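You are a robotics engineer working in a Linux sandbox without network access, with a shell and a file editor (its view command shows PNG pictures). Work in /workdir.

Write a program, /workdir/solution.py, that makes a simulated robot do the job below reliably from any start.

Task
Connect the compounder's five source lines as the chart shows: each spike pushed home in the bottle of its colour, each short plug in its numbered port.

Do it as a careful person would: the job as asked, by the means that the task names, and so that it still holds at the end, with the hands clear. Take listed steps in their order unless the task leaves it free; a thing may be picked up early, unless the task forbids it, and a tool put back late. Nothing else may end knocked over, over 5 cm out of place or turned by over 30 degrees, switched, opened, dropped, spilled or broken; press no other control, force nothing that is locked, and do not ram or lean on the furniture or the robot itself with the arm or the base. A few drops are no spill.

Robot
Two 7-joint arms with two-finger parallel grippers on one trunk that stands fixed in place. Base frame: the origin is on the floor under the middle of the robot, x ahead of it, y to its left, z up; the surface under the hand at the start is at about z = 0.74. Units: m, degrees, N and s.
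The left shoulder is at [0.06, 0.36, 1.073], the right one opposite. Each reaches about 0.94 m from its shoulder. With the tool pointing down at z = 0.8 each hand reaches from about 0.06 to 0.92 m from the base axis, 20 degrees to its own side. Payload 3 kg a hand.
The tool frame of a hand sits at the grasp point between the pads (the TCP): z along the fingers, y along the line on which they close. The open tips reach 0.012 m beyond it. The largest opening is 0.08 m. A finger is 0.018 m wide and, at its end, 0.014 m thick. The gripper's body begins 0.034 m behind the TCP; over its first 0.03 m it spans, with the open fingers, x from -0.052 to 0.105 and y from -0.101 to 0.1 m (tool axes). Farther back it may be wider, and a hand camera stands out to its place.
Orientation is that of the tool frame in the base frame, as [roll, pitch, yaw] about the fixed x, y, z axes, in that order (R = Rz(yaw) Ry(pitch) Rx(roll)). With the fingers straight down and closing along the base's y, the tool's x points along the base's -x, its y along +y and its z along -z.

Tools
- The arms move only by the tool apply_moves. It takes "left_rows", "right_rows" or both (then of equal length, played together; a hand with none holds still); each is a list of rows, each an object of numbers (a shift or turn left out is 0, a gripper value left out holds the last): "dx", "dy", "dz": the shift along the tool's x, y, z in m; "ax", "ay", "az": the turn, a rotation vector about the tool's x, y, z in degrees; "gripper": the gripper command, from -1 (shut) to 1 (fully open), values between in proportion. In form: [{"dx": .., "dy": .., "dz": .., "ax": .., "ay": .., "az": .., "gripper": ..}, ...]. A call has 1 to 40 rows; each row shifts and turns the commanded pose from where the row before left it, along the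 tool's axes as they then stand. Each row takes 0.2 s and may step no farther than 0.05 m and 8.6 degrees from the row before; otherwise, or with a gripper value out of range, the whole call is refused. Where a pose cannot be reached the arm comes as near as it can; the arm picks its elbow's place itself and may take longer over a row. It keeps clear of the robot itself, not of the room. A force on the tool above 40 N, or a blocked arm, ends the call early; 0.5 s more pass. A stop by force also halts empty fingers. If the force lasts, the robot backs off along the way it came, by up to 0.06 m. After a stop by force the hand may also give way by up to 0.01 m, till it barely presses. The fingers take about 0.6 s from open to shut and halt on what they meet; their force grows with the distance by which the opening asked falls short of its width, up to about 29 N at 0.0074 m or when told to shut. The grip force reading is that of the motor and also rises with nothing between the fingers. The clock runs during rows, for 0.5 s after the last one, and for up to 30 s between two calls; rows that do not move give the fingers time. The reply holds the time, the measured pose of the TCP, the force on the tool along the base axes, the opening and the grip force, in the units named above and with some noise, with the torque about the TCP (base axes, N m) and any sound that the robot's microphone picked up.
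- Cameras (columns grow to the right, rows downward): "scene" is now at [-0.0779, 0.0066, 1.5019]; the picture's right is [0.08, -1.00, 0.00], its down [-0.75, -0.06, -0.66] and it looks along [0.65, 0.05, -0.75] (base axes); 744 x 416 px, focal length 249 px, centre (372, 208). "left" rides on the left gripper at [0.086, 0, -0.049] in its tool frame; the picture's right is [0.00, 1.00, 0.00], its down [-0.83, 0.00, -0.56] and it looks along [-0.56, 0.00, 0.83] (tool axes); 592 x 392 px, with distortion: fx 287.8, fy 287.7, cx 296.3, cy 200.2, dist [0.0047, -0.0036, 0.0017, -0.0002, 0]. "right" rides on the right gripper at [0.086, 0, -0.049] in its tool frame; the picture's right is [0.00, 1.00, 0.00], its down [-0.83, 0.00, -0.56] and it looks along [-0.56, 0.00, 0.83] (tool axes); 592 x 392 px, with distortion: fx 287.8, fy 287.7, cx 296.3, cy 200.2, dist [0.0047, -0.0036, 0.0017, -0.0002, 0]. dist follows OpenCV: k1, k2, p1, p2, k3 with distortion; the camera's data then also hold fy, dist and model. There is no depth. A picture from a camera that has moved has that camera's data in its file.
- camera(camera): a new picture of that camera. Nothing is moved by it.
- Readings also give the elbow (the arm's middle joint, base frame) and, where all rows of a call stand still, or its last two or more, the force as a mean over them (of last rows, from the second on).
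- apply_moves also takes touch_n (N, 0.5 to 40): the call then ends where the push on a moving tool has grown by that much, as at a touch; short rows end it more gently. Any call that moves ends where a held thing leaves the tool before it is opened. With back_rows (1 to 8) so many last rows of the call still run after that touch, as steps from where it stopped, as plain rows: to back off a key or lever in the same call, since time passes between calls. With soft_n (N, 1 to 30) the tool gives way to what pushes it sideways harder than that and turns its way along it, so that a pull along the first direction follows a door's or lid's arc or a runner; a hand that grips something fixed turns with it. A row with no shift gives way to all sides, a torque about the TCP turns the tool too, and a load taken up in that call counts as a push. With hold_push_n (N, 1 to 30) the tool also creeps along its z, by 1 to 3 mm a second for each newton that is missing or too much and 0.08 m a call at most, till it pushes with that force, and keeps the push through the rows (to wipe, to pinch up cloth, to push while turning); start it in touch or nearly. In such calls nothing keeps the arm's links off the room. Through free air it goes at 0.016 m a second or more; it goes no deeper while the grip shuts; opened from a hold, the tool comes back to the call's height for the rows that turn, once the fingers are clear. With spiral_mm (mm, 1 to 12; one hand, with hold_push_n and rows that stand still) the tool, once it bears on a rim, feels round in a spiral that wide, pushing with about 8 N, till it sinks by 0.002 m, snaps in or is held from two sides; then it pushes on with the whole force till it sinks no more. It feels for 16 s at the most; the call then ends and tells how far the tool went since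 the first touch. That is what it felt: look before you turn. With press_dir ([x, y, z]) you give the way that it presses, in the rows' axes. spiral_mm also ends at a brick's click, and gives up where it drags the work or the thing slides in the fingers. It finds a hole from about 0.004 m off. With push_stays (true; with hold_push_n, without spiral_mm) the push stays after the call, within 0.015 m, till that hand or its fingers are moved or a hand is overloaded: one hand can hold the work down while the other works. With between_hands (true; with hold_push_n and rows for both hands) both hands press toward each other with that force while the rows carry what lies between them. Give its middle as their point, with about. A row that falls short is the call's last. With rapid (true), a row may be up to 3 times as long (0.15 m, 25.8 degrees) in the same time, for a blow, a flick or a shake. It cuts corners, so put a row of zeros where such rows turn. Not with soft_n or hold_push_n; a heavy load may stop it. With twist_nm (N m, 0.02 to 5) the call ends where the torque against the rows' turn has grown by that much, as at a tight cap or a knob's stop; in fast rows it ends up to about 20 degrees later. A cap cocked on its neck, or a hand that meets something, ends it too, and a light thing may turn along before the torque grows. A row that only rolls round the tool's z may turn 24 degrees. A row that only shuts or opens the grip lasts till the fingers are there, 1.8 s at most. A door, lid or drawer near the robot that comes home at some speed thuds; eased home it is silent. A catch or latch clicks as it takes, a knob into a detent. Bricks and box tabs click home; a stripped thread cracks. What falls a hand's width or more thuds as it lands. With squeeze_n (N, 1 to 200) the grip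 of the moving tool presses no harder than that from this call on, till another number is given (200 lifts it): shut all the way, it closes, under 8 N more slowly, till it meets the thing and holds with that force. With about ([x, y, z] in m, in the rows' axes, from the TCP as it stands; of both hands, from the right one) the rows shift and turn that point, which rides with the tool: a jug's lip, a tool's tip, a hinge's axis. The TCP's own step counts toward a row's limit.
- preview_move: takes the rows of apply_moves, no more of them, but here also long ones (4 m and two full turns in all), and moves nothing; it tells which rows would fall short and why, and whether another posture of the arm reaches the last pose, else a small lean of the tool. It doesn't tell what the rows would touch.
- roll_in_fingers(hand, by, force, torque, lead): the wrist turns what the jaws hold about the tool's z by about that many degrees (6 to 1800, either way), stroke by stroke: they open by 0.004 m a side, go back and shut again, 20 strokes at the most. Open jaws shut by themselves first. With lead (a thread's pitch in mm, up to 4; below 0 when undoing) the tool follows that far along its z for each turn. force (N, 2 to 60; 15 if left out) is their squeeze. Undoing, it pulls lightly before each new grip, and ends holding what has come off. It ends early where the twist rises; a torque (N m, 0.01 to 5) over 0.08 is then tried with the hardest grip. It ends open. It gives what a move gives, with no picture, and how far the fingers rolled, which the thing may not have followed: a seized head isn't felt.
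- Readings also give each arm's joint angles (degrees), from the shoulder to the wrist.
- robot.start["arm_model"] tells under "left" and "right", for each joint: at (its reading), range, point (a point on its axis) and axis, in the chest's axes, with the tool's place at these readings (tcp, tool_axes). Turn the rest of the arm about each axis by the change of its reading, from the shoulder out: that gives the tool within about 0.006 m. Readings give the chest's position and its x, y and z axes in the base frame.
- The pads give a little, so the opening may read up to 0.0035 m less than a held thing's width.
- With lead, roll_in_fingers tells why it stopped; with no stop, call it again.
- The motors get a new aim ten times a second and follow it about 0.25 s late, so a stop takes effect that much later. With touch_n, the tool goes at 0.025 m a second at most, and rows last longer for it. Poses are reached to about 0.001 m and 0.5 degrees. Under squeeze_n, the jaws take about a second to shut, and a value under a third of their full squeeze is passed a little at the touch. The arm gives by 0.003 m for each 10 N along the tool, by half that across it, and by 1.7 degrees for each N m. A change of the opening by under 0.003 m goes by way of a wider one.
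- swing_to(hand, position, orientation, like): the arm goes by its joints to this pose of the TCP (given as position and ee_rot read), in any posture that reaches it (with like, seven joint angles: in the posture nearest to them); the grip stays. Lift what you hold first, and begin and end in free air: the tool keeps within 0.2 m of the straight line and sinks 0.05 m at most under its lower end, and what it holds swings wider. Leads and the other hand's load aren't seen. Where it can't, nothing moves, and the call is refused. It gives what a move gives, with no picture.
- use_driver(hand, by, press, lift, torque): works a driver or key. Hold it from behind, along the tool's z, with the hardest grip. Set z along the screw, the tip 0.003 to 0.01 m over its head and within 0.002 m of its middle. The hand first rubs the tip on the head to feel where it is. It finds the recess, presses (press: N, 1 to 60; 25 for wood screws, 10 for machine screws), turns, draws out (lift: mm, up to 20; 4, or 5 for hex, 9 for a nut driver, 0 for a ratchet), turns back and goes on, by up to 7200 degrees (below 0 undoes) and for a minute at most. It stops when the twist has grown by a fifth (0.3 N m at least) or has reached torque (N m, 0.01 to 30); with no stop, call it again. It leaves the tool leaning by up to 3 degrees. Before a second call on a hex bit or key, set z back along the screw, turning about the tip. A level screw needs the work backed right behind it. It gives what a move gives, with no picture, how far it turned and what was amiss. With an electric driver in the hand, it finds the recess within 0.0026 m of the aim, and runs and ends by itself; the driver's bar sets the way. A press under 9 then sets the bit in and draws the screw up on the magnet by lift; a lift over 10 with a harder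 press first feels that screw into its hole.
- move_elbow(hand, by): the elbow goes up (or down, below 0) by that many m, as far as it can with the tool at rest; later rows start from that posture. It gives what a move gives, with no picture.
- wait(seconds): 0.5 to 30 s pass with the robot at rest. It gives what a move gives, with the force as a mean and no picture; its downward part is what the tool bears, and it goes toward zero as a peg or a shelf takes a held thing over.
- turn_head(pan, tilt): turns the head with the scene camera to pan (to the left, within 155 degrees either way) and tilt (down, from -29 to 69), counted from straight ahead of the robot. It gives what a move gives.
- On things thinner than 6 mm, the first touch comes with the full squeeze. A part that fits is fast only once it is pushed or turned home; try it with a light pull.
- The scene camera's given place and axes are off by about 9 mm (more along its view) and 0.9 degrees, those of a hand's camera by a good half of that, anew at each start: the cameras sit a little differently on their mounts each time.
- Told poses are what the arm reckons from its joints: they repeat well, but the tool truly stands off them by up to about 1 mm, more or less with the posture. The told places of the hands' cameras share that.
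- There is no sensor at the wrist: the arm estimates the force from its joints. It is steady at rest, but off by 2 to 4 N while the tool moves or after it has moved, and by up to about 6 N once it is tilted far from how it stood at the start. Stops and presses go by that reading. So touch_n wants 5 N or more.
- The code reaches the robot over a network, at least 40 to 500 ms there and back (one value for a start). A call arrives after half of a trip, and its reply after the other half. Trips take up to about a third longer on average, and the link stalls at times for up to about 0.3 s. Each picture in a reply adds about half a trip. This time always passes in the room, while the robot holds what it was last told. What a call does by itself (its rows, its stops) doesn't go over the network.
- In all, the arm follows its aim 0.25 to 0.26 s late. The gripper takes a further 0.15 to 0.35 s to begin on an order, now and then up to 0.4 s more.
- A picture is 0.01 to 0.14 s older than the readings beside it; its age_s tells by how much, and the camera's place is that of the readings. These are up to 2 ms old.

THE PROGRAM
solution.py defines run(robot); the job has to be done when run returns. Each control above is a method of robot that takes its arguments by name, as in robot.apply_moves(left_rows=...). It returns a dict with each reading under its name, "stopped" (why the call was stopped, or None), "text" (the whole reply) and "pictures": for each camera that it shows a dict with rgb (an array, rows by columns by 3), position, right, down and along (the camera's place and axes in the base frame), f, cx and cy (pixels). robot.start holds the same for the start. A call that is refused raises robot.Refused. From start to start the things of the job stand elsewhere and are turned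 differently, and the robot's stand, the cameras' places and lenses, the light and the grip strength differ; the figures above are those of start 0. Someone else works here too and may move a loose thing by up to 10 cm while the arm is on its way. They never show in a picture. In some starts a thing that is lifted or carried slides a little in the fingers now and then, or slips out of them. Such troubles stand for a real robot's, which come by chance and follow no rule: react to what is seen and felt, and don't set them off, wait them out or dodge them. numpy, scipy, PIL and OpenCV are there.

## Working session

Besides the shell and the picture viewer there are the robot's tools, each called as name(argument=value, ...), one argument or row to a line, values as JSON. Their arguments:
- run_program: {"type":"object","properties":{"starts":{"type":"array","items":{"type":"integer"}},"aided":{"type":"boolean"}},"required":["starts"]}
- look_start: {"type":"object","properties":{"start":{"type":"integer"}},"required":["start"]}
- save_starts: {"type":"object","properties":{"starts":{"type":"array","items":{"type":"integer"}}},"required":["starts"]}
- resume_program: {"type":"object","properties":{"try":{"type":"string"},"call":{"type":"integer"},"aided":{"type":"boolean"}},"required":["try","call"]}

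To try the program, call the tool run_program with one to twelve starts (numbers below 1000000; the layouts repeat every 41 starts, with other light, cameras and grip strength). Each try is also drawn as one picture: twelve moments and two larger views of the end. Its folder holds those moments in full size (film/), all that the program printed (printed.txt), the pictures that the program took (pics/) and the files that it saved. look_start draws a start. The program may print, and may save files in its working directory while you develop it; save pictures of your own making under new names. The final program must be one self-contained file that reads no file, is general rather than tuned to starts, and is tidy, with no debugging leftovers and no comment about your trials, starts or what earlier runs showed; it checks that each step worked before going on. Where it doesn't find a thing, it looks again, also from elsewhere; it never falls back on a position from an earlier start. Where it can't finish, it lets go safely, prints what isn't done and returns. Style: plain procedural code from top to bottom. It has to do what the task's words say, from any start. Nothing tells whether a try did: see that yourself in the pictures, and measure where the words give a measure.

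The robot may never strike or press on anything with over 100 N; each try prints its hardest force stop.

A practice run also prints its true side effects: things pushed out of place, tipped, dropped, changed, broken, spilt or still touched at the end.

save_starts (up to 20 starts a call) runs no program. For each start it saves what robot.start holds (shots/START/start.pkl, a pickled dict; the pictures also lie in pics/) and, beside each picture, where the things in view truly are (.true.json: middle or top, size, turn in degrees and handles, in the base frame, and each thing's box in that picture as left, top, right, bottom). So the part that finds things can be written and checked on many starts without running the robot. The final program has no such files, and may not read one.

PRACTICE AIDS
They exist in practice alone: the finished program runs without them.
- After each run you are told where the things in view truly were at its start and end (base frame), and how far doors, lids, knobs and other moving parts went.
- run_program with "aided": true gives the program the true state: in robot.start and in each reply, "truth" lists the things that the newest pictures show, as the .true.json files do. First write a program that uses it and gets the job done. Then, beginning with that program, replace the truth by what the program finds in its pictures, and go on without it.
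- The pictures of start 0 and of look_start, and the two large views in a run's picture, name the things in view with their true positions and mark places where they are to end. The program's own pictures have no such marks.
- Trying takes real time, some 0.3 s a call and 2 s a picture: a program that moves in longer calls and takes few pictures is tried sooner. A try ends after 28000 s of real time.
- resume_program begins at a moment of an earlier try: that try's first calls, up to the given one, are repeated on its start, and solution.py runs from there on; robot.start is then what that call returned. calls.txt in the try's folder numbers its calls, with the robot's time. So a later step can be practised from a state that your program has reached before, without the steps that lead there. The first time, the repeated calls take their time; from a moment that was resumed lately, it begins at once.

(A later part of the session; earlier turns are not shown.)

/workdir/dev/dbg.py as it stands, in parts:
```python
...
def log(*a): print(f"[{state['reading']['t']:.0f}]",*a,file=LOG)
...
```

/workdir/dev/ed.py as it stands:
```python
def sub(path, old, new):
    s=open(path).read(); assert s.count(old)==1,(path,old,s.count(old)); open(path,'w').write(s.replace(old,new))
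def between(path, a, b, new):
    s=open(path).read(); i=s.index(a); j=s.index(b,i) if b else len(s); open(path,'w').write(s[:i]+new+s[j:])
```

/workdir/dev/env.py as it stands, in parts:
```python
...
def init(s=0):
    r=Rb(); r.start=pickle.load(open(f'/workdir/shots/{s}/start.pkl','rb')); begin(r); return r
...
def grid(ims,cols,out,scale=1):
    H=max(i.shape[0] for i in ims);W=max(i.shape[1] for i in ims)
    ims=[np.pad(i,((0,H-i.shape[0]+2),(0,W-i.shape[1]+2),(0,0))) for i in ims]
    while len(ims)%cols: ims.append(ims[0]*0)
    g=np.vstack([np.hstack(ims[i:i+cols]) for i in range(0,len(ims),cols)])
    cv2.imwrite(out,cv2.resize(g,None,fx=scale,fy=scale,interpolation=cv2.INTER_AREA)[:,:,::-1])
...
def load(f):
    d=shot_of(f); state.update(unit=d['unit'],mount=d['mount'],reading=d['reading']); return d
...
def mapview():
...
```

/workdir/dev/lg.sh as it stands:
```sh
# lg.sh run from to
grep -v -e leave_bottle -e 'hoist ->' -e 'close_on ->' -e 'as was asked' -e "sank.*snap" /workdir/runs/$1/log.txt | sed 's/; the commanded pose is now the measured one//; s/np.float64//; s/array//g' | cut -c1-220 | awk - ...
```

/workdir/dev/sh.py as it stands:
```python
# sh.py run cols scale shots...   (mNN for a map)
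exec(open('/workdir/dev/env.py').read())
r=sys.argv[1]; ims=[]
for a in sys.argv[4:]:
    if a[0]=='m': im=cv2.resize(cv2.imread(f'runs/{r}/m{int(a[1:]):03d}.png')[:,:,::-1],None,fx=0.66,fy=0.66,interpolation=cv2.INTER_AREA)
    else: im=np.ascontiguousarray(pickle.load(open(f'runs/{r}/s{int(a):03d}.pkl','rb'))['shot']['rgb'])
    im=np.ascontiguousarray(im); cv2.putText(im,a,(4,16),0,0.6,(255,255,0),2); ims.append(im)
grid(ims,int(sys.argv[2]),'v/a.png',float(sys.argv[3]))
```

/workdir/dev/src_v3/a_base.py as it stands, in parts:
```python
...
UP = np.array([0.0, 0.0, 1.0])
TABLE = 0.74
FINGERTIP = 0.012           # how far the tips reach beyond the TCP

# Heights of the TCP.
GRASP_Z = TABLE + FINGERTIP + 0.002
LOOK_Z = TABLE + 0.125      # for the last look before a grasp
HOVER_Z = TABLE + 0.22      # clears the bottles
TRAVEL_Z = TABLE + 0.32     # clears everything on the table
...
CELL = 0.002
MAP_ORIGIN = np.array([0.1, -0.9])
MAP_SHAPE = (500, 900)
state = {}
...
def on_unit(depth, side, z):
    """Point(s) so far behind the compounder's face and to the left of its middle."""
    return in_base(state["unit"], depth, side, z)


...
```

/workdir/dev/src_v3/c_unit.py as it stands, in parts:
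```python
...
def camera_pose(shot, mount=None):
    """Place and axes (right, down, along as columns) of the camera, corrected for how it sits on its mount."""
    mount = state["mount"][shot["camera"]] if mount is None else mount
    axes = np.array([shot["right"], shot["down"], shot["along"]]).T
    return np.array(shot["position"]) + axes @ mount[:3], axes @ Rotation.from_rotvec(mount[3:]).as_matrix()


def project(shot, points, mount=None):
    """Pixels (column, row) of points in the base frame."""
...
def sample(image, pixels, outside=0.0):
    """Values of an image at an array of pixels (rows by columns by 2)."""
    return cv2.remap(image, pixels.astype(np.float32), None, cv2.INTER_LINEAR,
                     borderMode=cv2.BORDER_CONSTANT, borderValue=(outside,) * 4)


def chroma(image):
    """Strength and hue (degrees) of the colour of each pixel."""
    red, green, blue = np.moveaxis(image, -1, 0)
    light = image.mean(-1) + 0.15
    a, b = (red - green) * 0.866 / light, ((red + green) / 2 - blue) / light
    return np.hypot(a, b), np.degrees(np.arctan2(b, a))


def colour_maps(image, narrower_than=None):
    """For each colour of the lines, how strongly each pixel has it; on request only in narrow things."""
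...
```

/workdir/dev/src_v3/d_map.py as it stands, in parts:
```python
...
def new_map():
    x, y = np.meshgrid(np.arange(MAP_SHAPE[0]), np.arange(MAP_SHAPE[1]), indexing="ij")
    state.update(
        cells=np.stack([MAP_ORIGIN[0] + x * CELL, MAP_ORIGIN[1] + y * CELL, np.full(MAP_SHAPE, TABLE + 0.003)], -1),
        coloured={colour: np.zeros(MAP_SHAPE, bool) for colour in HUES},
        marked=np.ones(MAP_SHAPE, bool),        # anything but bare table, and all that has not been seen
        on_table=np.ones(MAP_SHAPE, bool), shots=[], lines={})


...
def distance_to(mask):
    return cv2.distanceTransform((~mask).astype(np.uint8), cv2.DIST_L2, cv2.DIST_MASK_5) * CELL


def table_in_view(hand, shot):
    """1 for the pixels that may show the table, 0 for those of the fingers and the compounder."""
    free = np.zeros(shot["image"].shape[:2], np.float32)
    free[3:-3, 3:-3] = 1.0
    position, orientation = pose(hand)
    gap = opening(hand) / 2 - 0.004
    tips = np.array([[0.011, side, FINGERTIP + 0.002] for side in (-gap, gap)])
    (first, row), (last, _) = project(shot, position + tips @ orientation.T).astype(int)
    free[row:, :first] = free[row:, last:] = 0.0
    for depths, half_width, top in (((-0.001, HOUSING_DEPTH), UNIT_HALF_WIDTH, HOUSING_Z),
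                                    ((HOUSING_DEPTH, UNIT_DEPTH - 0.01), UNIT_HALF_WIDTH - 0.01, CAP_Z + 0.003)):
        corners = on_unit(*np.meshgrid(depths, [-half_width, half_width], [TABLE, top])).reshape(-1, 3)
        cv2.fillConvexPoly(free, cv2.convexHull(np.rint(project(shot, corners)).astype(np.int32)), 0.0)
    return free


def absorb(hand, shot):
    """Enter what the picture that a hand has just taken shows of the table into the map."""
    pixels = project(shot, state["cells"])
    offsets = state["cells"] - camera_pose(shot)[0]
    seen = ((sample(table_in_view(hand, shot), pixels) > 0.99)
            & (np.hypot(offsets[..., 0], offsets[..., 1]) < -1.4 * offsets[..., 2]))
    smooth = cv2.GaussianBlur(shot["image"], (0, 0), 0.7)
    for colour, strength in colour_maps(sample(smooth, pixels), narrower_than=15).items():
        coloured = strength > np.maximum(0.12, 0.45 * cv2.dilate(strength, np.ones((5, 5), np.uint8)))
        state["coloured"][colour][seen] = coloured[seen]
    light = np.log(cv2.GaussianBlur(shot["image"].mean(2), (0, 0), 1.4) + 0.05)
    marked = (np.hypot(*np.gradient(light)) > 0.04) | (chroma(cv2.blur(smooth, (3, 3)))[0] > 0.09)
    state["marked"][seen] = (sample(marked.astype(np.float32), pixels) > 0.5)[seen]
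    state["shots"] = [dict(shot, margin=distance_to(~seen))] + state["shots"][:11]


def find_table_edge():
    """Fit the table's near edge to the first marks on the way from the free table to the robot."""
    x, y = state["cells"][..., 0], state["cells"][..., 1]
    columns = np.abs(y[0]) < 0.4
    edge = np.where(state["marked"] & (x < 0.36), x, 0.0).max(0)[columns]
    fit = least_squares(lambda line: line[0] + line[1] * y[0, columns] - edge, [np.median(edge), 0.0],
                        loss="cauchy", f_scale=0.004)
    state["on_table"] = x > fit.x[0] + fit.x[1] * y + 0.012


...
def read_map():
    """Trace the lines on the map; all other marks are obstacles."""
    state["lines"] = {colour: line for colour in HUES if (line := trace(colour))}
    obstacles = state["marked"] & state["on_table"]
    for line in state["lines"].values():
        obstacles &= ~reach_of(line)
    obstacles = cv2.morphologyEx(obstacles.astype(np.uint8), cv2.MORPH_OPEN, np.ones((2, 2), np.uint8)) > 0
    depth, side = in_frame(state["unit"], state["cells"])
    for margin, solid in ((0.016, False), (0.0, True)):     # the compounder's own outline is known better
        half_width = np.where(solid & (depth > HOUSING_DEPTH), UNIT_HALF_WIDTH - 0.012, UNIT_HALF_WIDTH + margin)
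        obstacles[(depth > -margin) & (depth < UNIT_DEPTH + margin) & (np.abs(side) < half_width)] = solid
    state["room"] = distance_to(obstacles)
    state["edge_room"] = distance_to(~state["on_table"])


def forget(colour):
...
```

View /workdir/v/a.png

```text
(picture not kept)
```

```bash
cd /workdir; sh dev/lg.sh 027_start52 | grep -B3 -A1 FAIL | cut -c1-200; sh dev/lg.sh 027_start49 | grep -B8 -A1 FAIL | cut -c1-200; python dev/sh.py 027_start48 4 0.62 92 93 94 m94 95 101 109 117 118 119 127 128
```

```text
(9) (10) (11) (12) (13) (14) (15) [64] work_on yellow plug
[64] shift_line yellow plug
(16) (17) (18) (19) [96]    grasp left [0.58  0.386] 90 0.05 
[101]   FAIL in shift_line Setback a finger came down on something beside the yellow cable [0.5811 0.3859 0.7711] [-11.1  29.    6.9 131.3 -10.7  19.6  94.9] 0.0497
[101]   SETBACK in g ('yellow', 'plug')
--
[465] shift_line yellow plug
[473]    elbow left [-30.  19.  33. 114. -13.  50. -35.] 2
(49) (50) [486]    grasp left [0.601 0.373] 105 0.043 
[491]   FAIL in shift_line Setback a finger came down on something beside the yellow cable [0.6014 0.3724 0.7711] [  9.1  31.1  -9.  127.4  12.   21.5  95.4] 0.0431
[491]   SETBACK in g ('yellow', 'plug')
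--
(52) (53) (54) (55) [517] work_on yellow plug
[517] shift_line yellow plug
(56) [526]    grasp left [0.6579 0.3514] 105 0.045 
[532]   FAIL in shift_line Setback a finger came down on something beside the yellow cable [0.6584 0.3512 0.7607] [  5.   38.3  -3.9 114.3   4.8  27.6 102.9] 0.045
[532]   SETBACK in g ('yellow', 'plug')
(34) [370]    grasp right [ 0.6403 -0.1742] 90 0.022 
[382]    closed 0.0029 0.7523
[382]    cable_route -> (([ 0.6494, -0.2366,  1.0659]), ([ 0.4371, -0.3139,  0.77  ]), (110.0))
(35) (36) [404] work_on green plug
(37) [409]    grasp right [ 0.6077 -0.207 ] 0 0.023 err 2.7 2.0 0 z 0.748 tilt 96
[416]    closed 0.0136 0.7531
[416]    route [ 0.416  -0.1505  1.22  ] 451.0 spike at [ 0.4165 -0.1704]
(38) [433]    depth 2.0 [([-5. , -0.9,  0.1])] 0.0123
[454]   FAIL in work_on Setback the green plug did not go in [0.5483 0.1719 0.7762] [ 60.1  55.3 -16.2  80.1  17.8  47.6  36.7] 0.0123
[454]   SETBACK in g ('green', 'plug')
```

View /workdir/v/a.png

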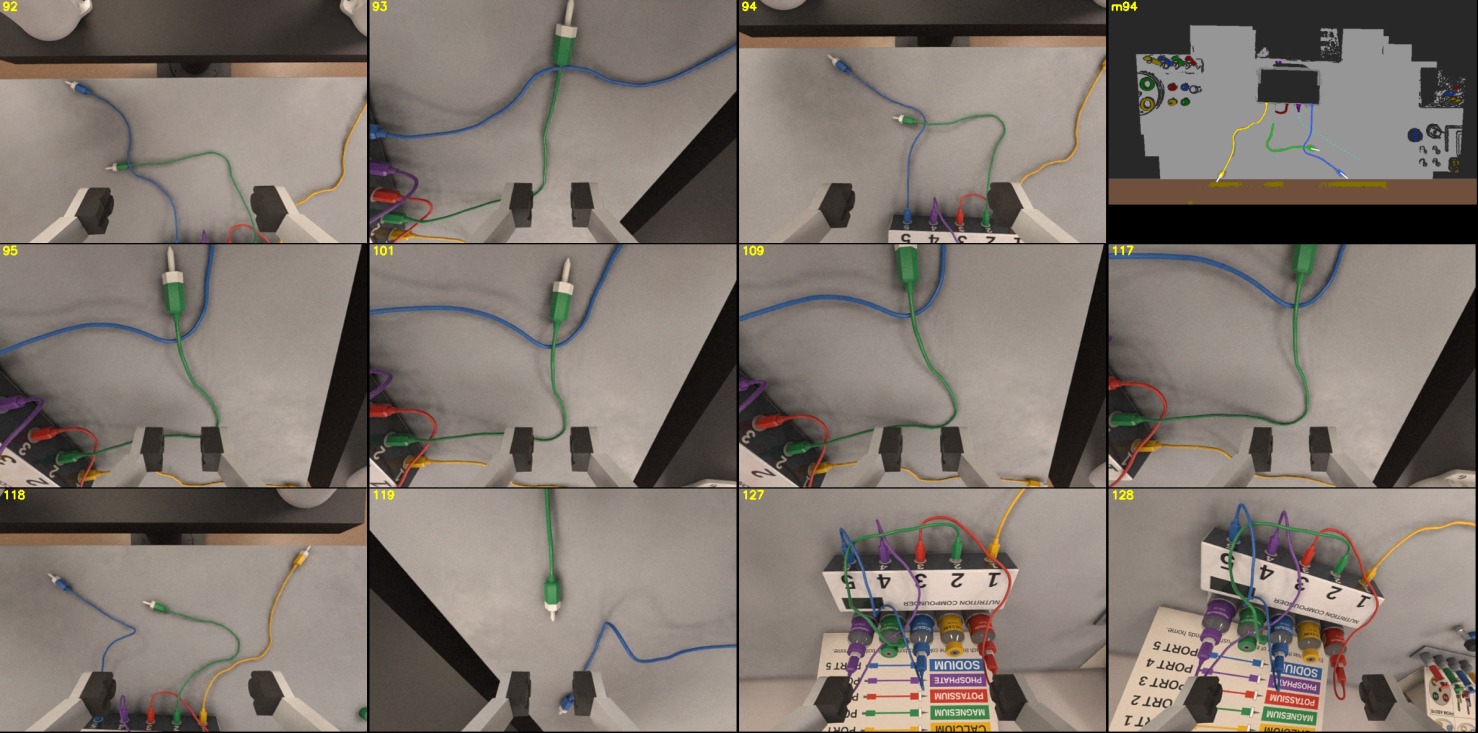

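```bash
cd /workdir && python dev/sh.py 027_start52 4 0.66 7 8 m15 16 17 18 19 m19 49 50 56 m56
```

```text
(no output)
```

View /workdir/v/a.png

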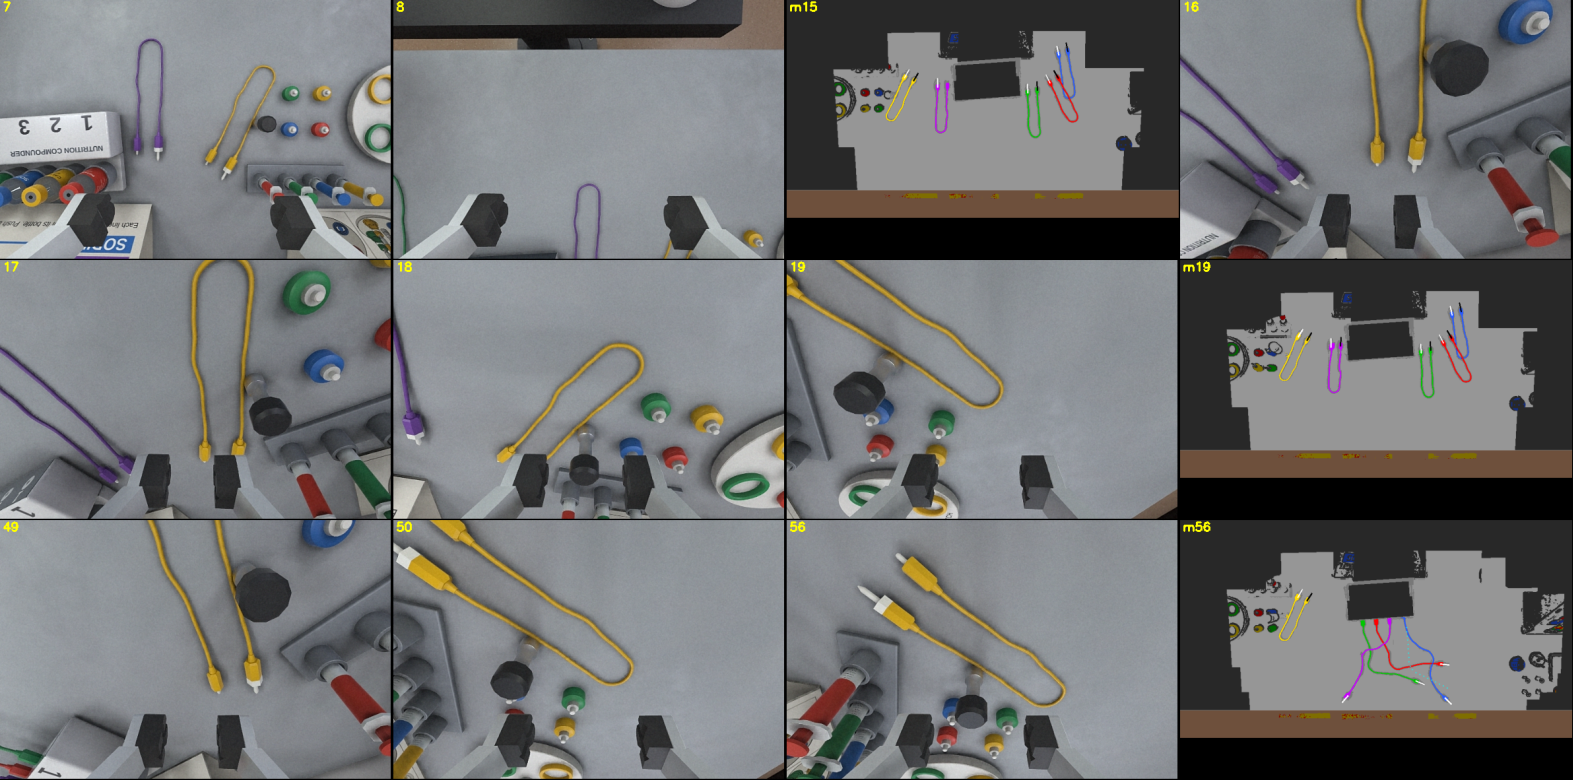

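```bash
cd /workdir && cat dev/env.py dev/t4.py | cut -c1-220; sed -n 1,30p dev/sh.py
```

```text
import glob,pickle,sys,time
exec(''.join(open(f).read() for f in sorted(glob.glob('/workdir/src/*.py'))))
np.set_printoptions(precision=4,suppress=True,linewidth=200)
class Rb: pass
def init(s=0):
    r=Rb(); r.start=pickle.load(open(f'/workdir/shots/{s}/start.pkl','rb')); begin(r); return r
def u8(im): return np.clip(im*125,0,255).astype(np.uint8)
def grid(ims,cols,out,scale=1):
    H=max(i.shape[0] for i in ims);W=max(i.shape[1] for i in ims)
    ims=[np.pad(i,((0,H-i.shape[0]+2),(0,W-i.shape[1]+2),(0,0))) for i in ims]
    while len(ims)%cols: ims.append(ims[0]*0)
    g=np.vstack([np.hstack(ims[i:i+cols]) for i in range(0,len(ims),cols)])
    cv2.imwrite(out,cv2.resize(g,None,fx=scale,fy=scale,interpolation=cv2.INTER_AREA)[:,:,::-1])
def shot_of(f):
    d=pickle.load(open(f,'rb')); d['shot']=balanced(d['shot']); return d
DEBUG=[]
def load(f):
    d=shot_of(f); state.update(unit=d['unit'],mount=d['mount'],reading=d['reading']); return d
COL=dict(red=(255,0,0),yellow=(255,220,0),green=(0,200,0),blue=(40,90,255),purple=(200,0,255))
def mapview():
    im=np.full(MAP_SHAPE+(3,),150,np.uint8); im[state['marked']]=120; im[state['room']==0]=40; im[~state['on_table']]=(110,80,60)
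    for c in HUES: im[state['coloured'][c]]=np.array(COL[c])//2
    px=lambda p:(int(round((p[1]-MAP_ORIGIN[1])/CELL)),int(round((p[0]-MAP_ORIGIN[0])/CELL)))
    for c,l in state['lines'].items():
        im[l['mask']]=COL[c]
    for c,l in state['lines'].items():
        for k,(p,h) in l['ends'].items(): cv2.line(im,px(p),px(p+0.04*toward(h)),(255,255,255) if k=='spike' else (0,0,0),2)
    return im
def survey_offline(s):
    fs=sorted(glob.glob(f'/workdir/runs/017_start{s}/s*.pkl')); new_map(); T={}
    for i in (7,6,14,13):
        d=load(fs[i]); absorb(d['shot']['camera'],d['shot']); T.update({t['name']:t for t in d['truth']})
    find_table_edge(); read_map(); return T
LAY=(0,1,2,4,5,6,9,10,16,17,18,19)
exec(open('dev/env.py').read())
ims=[]
px=lambda p:(int(round((p[1]-MAP_ORIGIN[1])/CELL)),int(round((p[0]-MAP_ORIGIN[0])/CELL)))
def paint(c,pts,ends):
    m=np.zeros(MAP_SHAPE,np.uint8); cv2.polylines(m,[np.array([px(p) for p in pts])],False,1,2); m=m>0
    P=state['cells'][m]; al,g=follow_cable(P)
    state['lines'][c]=dict(mask=m,points=P,along=al,gaps=g,thick=[],ends=ends)
for s in LAY:
    init(s); T=survey_offline(s); state['chart']=list(np.random.default_rng(s).permutation(list(HUES))); state['bottles']=['red','yellow','blue','green','purple']
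    plan_seating(); o=f'{s} '; im=mapview(); t0=time.time(); R=dict(state['reading']); state['reading']=R
    for h in HANDS: R[h+'_position']=[0.44,0.74*SIDE[h],1.1]; R[h+'_ee_rot']=[180,0,180]
    for n in range(5):
        c,_=next_end(); g=connector_grasp(c,'plug'); o+=f' | {c[0]}{state["chart"].index(c)+1} '
        if not g:
            g=cable_grasp(c)
            if not g: o+='NONE'; h='left' if state['lines'][c]['points'][0,1]>0 else 'right'
            else:
                h=g[0]; R[h+'_position']=g[1]; R[h+'_ee_rot']=[180,0,g[2]+180]; o+=f'pinch w{g[3]:.3f} '
                ov,fi,yw=cable_route(h,c,'plug'); cv2.arrowedLine(im,px(fi),px(ov),COL[c],1); o+=f'h{ov[2]-.8:.2f} '
                hs=[k for k in state["able"][c,"plug"] if can_grasp(k,ov,bearing(ov-fi))]; hs.sort(key=lambda k:-SIDE[k]*ov[1]); h=hs[0]
        else: h=g[0]
        state['lines'].pop(c); r,y=plug_route(h,c); p=r[0]-0.02*toward(y[0]); paint(c,np.vstack([p,r]),{'spike':(at_height(p,0.7475),y[0]+180)})
        state['seated'].add((c,'plug')); state['laid'][c]=n+1
        cv2.polylines(im,[np.array([px(q) for q in np.vstack([p,r])])],False,COL[c],2); cv2.circle(im,px(p),5,(255,255,255),-1); cv2.putText(im,str(n),px(p),0,0.6,(0,0,0),2)
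        o+=h[0]+(' ok' if connector_grasp(c,'spike') else ' BAD')
    print(o,f'{time.time()-t0:.1f}s'); ims.append(im[::-1,::-1][100:,100:800])
grid(ims,3,'v/a.png',0.76)
# sh.py run cols scale shots...   (mNN for a map)
exec(open('/workdir/dev/env.py').read())
r=sys.argv[1]; ims=[]
for a in sys.argv[4:]:
    if a[0]=='m': im=cv2.resize(cv2.imread(f'runs/{r}/m{int(a[1:]):03d}.png')[:,:,::-1],None,fx=0.66,fy=0.66,interpolation=cv2.INTER_AREA)
    else: im=np.ascontiguousarray(pickle.load(open(f'runs/{r}/s{int(a):03d}.pkl','rb'))['shot']['rgb'])
    im=np.ascontiguousarray(im); cv2.putText(im,a,(4,16),0,0.6,(255,255,0),2); ims.append(im)
grid(ims,int(sys.argv[2]),'v/a.png',float(sys.argv[3]))
```

```bash
cd /workdir && python - <<'E'
exec(open('/workdir/dev/ed.py').read())
sub('src/a_base.py','''HOVER_Z = TABLE + 0.22 ''','''HOVER_Z = TABLE + 0.22 ''')
sub('src/a_base.py','''FINGERTIP = 0.012           # how far the tips reach beyond the TCP
''','''FINGERTIP = 0.012           # how far the tips reach beyond the TCP
BOX_DROP = 0.042            # how far the box on a hand's body is from the TCP, away from the camera
''')
sub('src/d_map.py','''        on_table=np.ones(MAP_SHAPE, bool), shots=[], lines={})
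''','''        tall=np.full(MAP_SHAPE, np.nan),        # 1 where all views agree on a dark thing as high as a hand's body
        on_table=np.ones(MAP_SHAPE, bool), shots=[], lines={})
''')
between('src/d_map.py','def absorb(','def find_table_edge','''def absorb(hand, shot):
    """Enter what the picture that a hand has just taken shows of the table into the map."""
    def in_view(points):
        pixels, offsets = project(shot, points), points - camera_pose(shot)[0]
        steep = np.hypot(offsets[..., 0], offsets[..., 1]) < -1.4 * offsets[..., 2]
        return pixels, steep & (sample(table_in_view(hand, shot), pixels) > 0.99)
    pixels, seen = in_view(state["cells"])
    smooth = cv2.GaussianBlur(shot["image"], (0, 0), 0.7)
    for colour, strength in colour_maps(sample(smooth, pixels), narrower_than=15).items():
        coloured = strength > np.maximum(0.12, 0.45 * cv2.dilate(strength, np.ones((5, 5), np.uint8)))
        state["coloured"][colour][seen] = coloured[seen]
    light = np.log(cv2.GaussianBlur(shot["image"].mean(2), (0, 0), 1.4) + 0.05)
    marked = (np.hypot(*np.gradient(light)) > 0.04) | (chroma(cv2.blur(smooth, (3, 3)))[0] > 0.09)
    state["marked"][seen] = (sample(marked.astype(np.float32), pixels) > 0.5)[seen]
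    state["shots"] = [dict(shot, margin=distance_to(~seen))] + state["shots"][:11]
    pixels, seen = in_view(state["cells"] + 0.055 * UP)
    dark = cv2.erode(sample(smooth.max(2), pixels, 1.0), np.ones((3, 3), np.uint8)) < 0.65
    state["tall"][seen] = np.fmin(state["tall"], dark)[seen]


''')
sub('src/d_map.py','''    obstacles = cv2.morphologyEx(obstacles.astype(np.uint8), cv2.MORPH_OPEN, np.ones((2, 2), np.uint8)) > 0
''','''    state["edge_room"] = distance_to(~state["on_table"])
    obstacles = broad(obstacles, 2) | broad((state["tall"] == 1.0) & (state["edge_room"] > 0.05), 9)
''')
sub('src/d_map.py','''    state["room"] = distance_to(obstacles)
    state["edge_room"] = distance_to(~state["on_table"])
''','''    state["room"] = distance_to(obstacles)
''')
sub('src/d_map.py','''def table_in_view(''','''def broad(mask, cells):
    """The parts of a mask that are at least so many cells wide."""
    return cv2.morphologyEx(mask.astype(np.uint8), cv2.MORPH_OPEN, np.ones((cells, cells), np.uint8)) > 0


def table_in_view(''')
E
cat > dev/t7.py <<'E'
exec(open('dev/env.py').read())
import re,os
ims=[]
for run in sys.argv[1:]:
    run,upto=run.split(':'); lay=int(run.split('start')[1])%41
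    init(lay); fs=sorted(glob.glob(f'runs/{run}/m*.png')); ns=[int(os.path.basename(f)[1:4]) for f in fs]; ever=np.zeros(MAP_SHAPE,bool)
    for k,n in enumerate(ns):
        if n>int(upto): break
        d=load(f'runs/{run}/s{n:03d}.pkl'); absorb(d['shot']['camera'],d['shot'])
        if k==3: find_table_edge()
        if k>=3: ever|=broad((state["tall"] == 1.0) & (distance_to(~state["on_table"]) > 0.05), 9)
    read_map(); im=mapview(); im[ever]=(255,160,160); im[broad((state["tall"] == 1.0) & (state["edge_room"] > 0.05), 9)]=(255,255,255)
    for t in sum([pickle.load(open(f'runs/{run}/s{n:03d}.pkl','rb'))['truth'] for n in ns[:4]],[]):
        if t['name']=='carrying knob': p=t['centre']; cv2.circle(im,(int((p[1]-MAP_ORIGIN[1])/CELL),int((p[0]-MAP_ORIGIN[0])/CELL)),8,(255,0,255),1)
    ims.append(im[::-1,::-1][60:,60:840])
grid(ims,3,'v/a.png',0.75)
E
ls shots | tr '\n' ' '; python dev/t7.py 027_start52:15 027_start52:19 027_start52:56 027_start41:60 027_start45:60 027_start47:60 027_start48:60 027_start49:60 027_start50:60 027_start51:60 026_start1:60 026_start16:60
```

```text
0 1 10 11 12 13 14 15 16 17 18 19 2 3 4 5 6 7 8 9 
```

View /workdir/v/a.png

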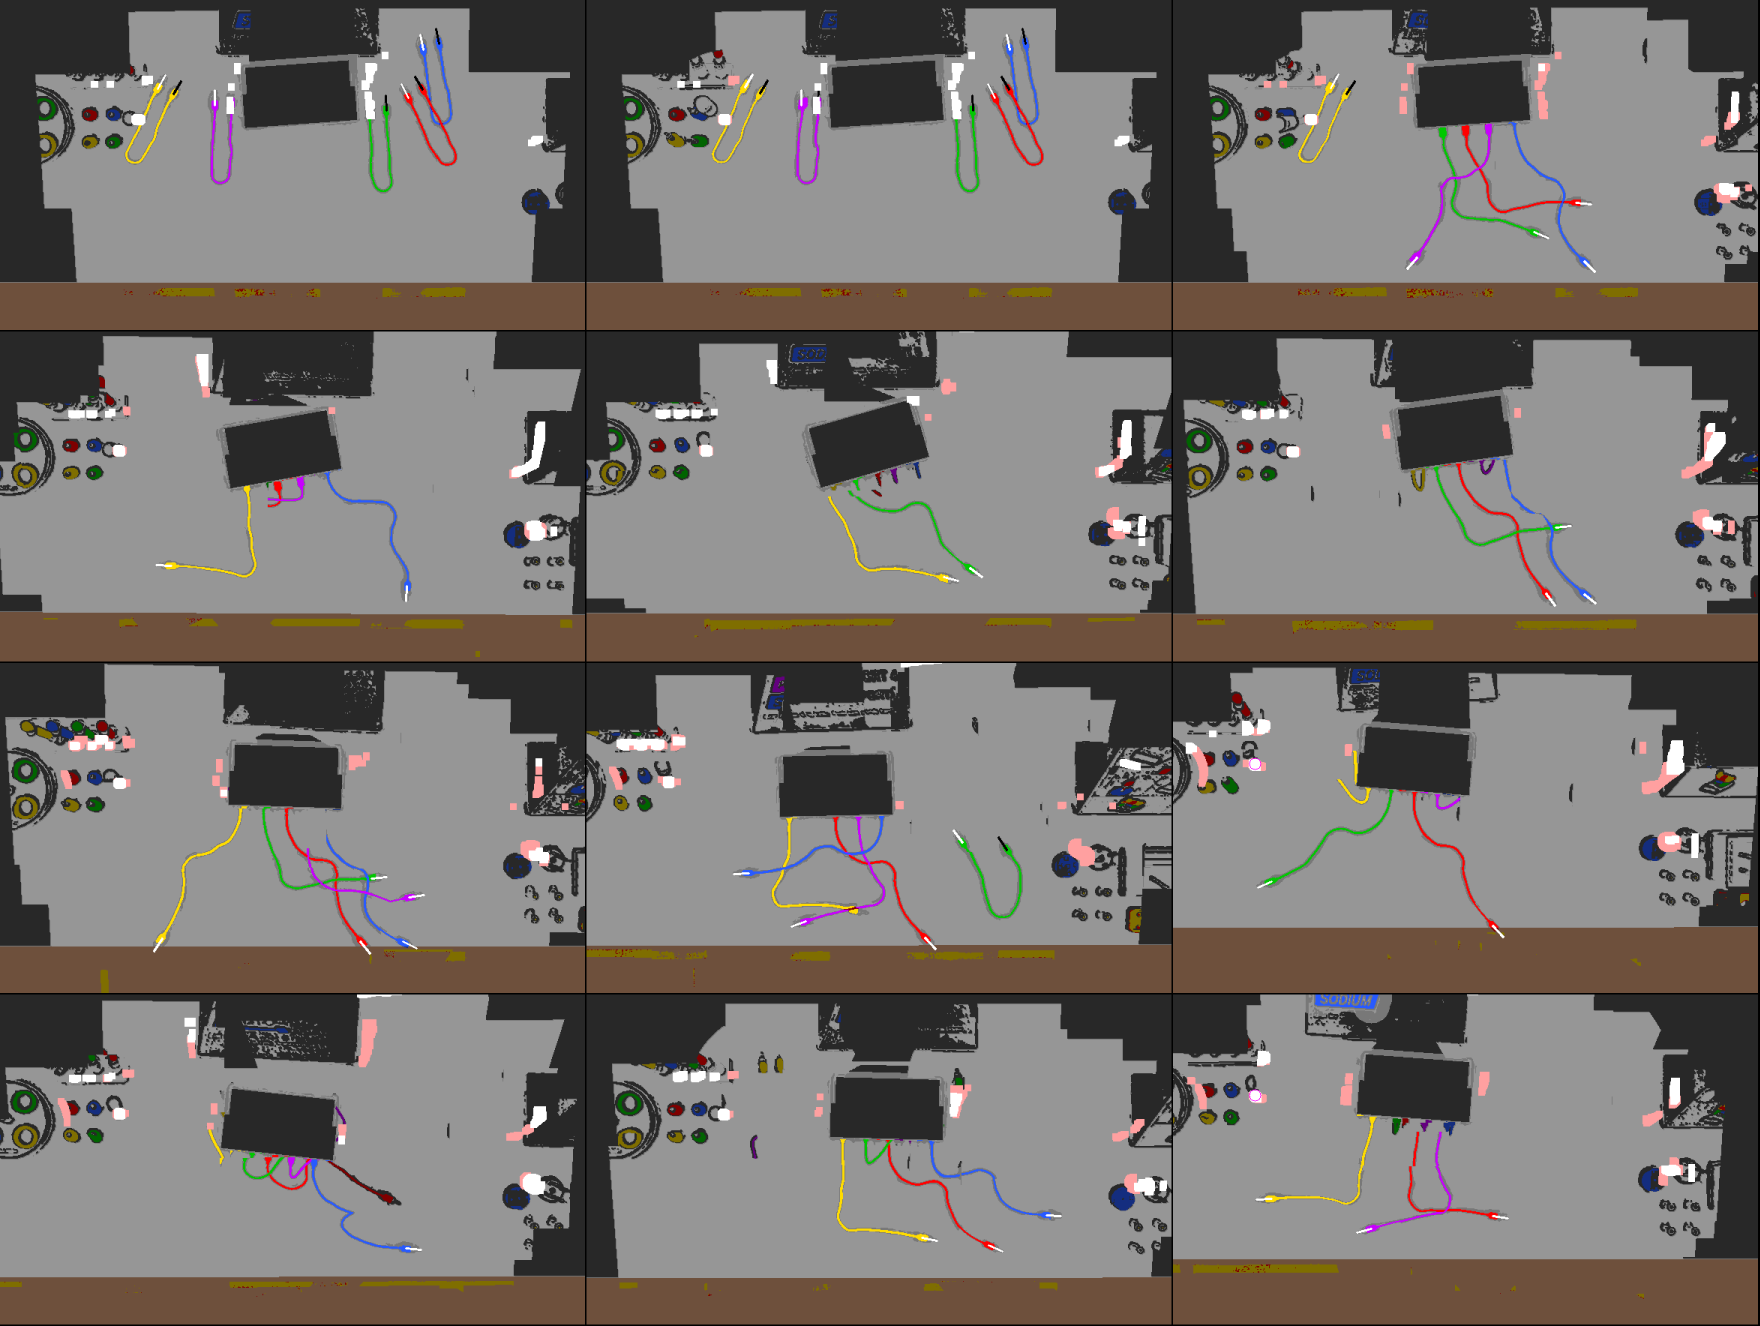

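```bash
cd /workdir && cat > dev/t8.py <<'E'
exec(open('dev/env.py').read())
import os
for run in sorted(glob.glob('runs/02[067]_start*')):
    lay=int(run.split('start')[1])%41; init(lay); ns=[int(os.path.basename(f)[1:4]) for f in sorted(glob.glob(run+'/m*.png'))]
    v=[]; w=[]
    for n in ns[:12]:
        d=load(f'{run}/s{n:03d}.pkl'); sh=d['shot']
        for t in d['truth']:
            if t['name']=='carrying knob':
                p=project(sh,np.array([[[*t['centre'][:2],0.80]]])); v.append(sample(cv2.GaussianBlur(sh['image'],(0,0),1.5).max(2),p)[0,0])
        dd,ss=np.meshgrid(np.arange(0,0.16,0.004),np.r_[np.arange(0.17,0.2,0.004),-np.arange(0.17,0.2,0.004)])
        px=project(sh,on_unit(dd,ss,0.795)); ok=sample(table_in_view(sh['camera'],sh),px)>0.99
        x=sample(cv2.GaussianBlur(sh['image'],(0,0),2).max(2),px)[ok]
        if len(x)>50: w.append(np.percentile(x,10))
    print(run,np.round(v,2),'beside',np.round(w,2))
E
python dev/t8.py
```

```text
runs/020_start1 [0.   0.33 0.  ] beside [0.56 0.52 0.46 0.48 0.36]
runs/020_start19 [0.38 0.   0.35 0.  ] beside [0.56 0.51 0.64 0.59 0.57]
runs/020_start2 [0.37] beside [0.53 0.54 0.7  0.66 0.71 0.57]
runs/020_start5 [0.35 0.41] beside [0.54 0.54 0.57 0.63 0.54 0.49]
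runs/026_start1 [0.   0.33 0.  ] beside [0.56 0.51 0.46 0.49 0.37]
runs/026_start16 [0.38 0.   0.4 ] beside [0.51 0.49 0.5  0.51 0.49 0.49]
runs/026_start17 [0.] beside [0.53 0.5  0.51 0.71 0.44 0.65]
runs/026_start3 [0.39 0.   0.41] beside [0.5  0.55 0.54 0.58 0.64]
runs/027_start41 [0.35 0.36] beside [0.55 0.53 0.61 0.49 0.72 0.51]
runs/027_start45 [0.36 0.34] beside [0.56 0.55 0.57 0.7 ]
runs/027_start47 [0.38 0.  ] beside [0.54 0.57 0.52 0.67 0.6 ]
runs/027_start48 [0.44] beside [0.53 0.57 0.59 0.55 0.55]
runs/027_start49 [0.35] beside [0.6  0.66 0.61 0.59 0.61]
runs/027_start50 [0.36] beside [0.54 0.61 0.7  0.63]
runs/027_start51 [] beside [0.53 0.65 0.65 0.57 0.72 0.59 0.57 0.61]
runs/027_start52 [0.35 0.31 0.34 0.35 0.46] beside [0.52 0.5  0.53 0.5 ]
```

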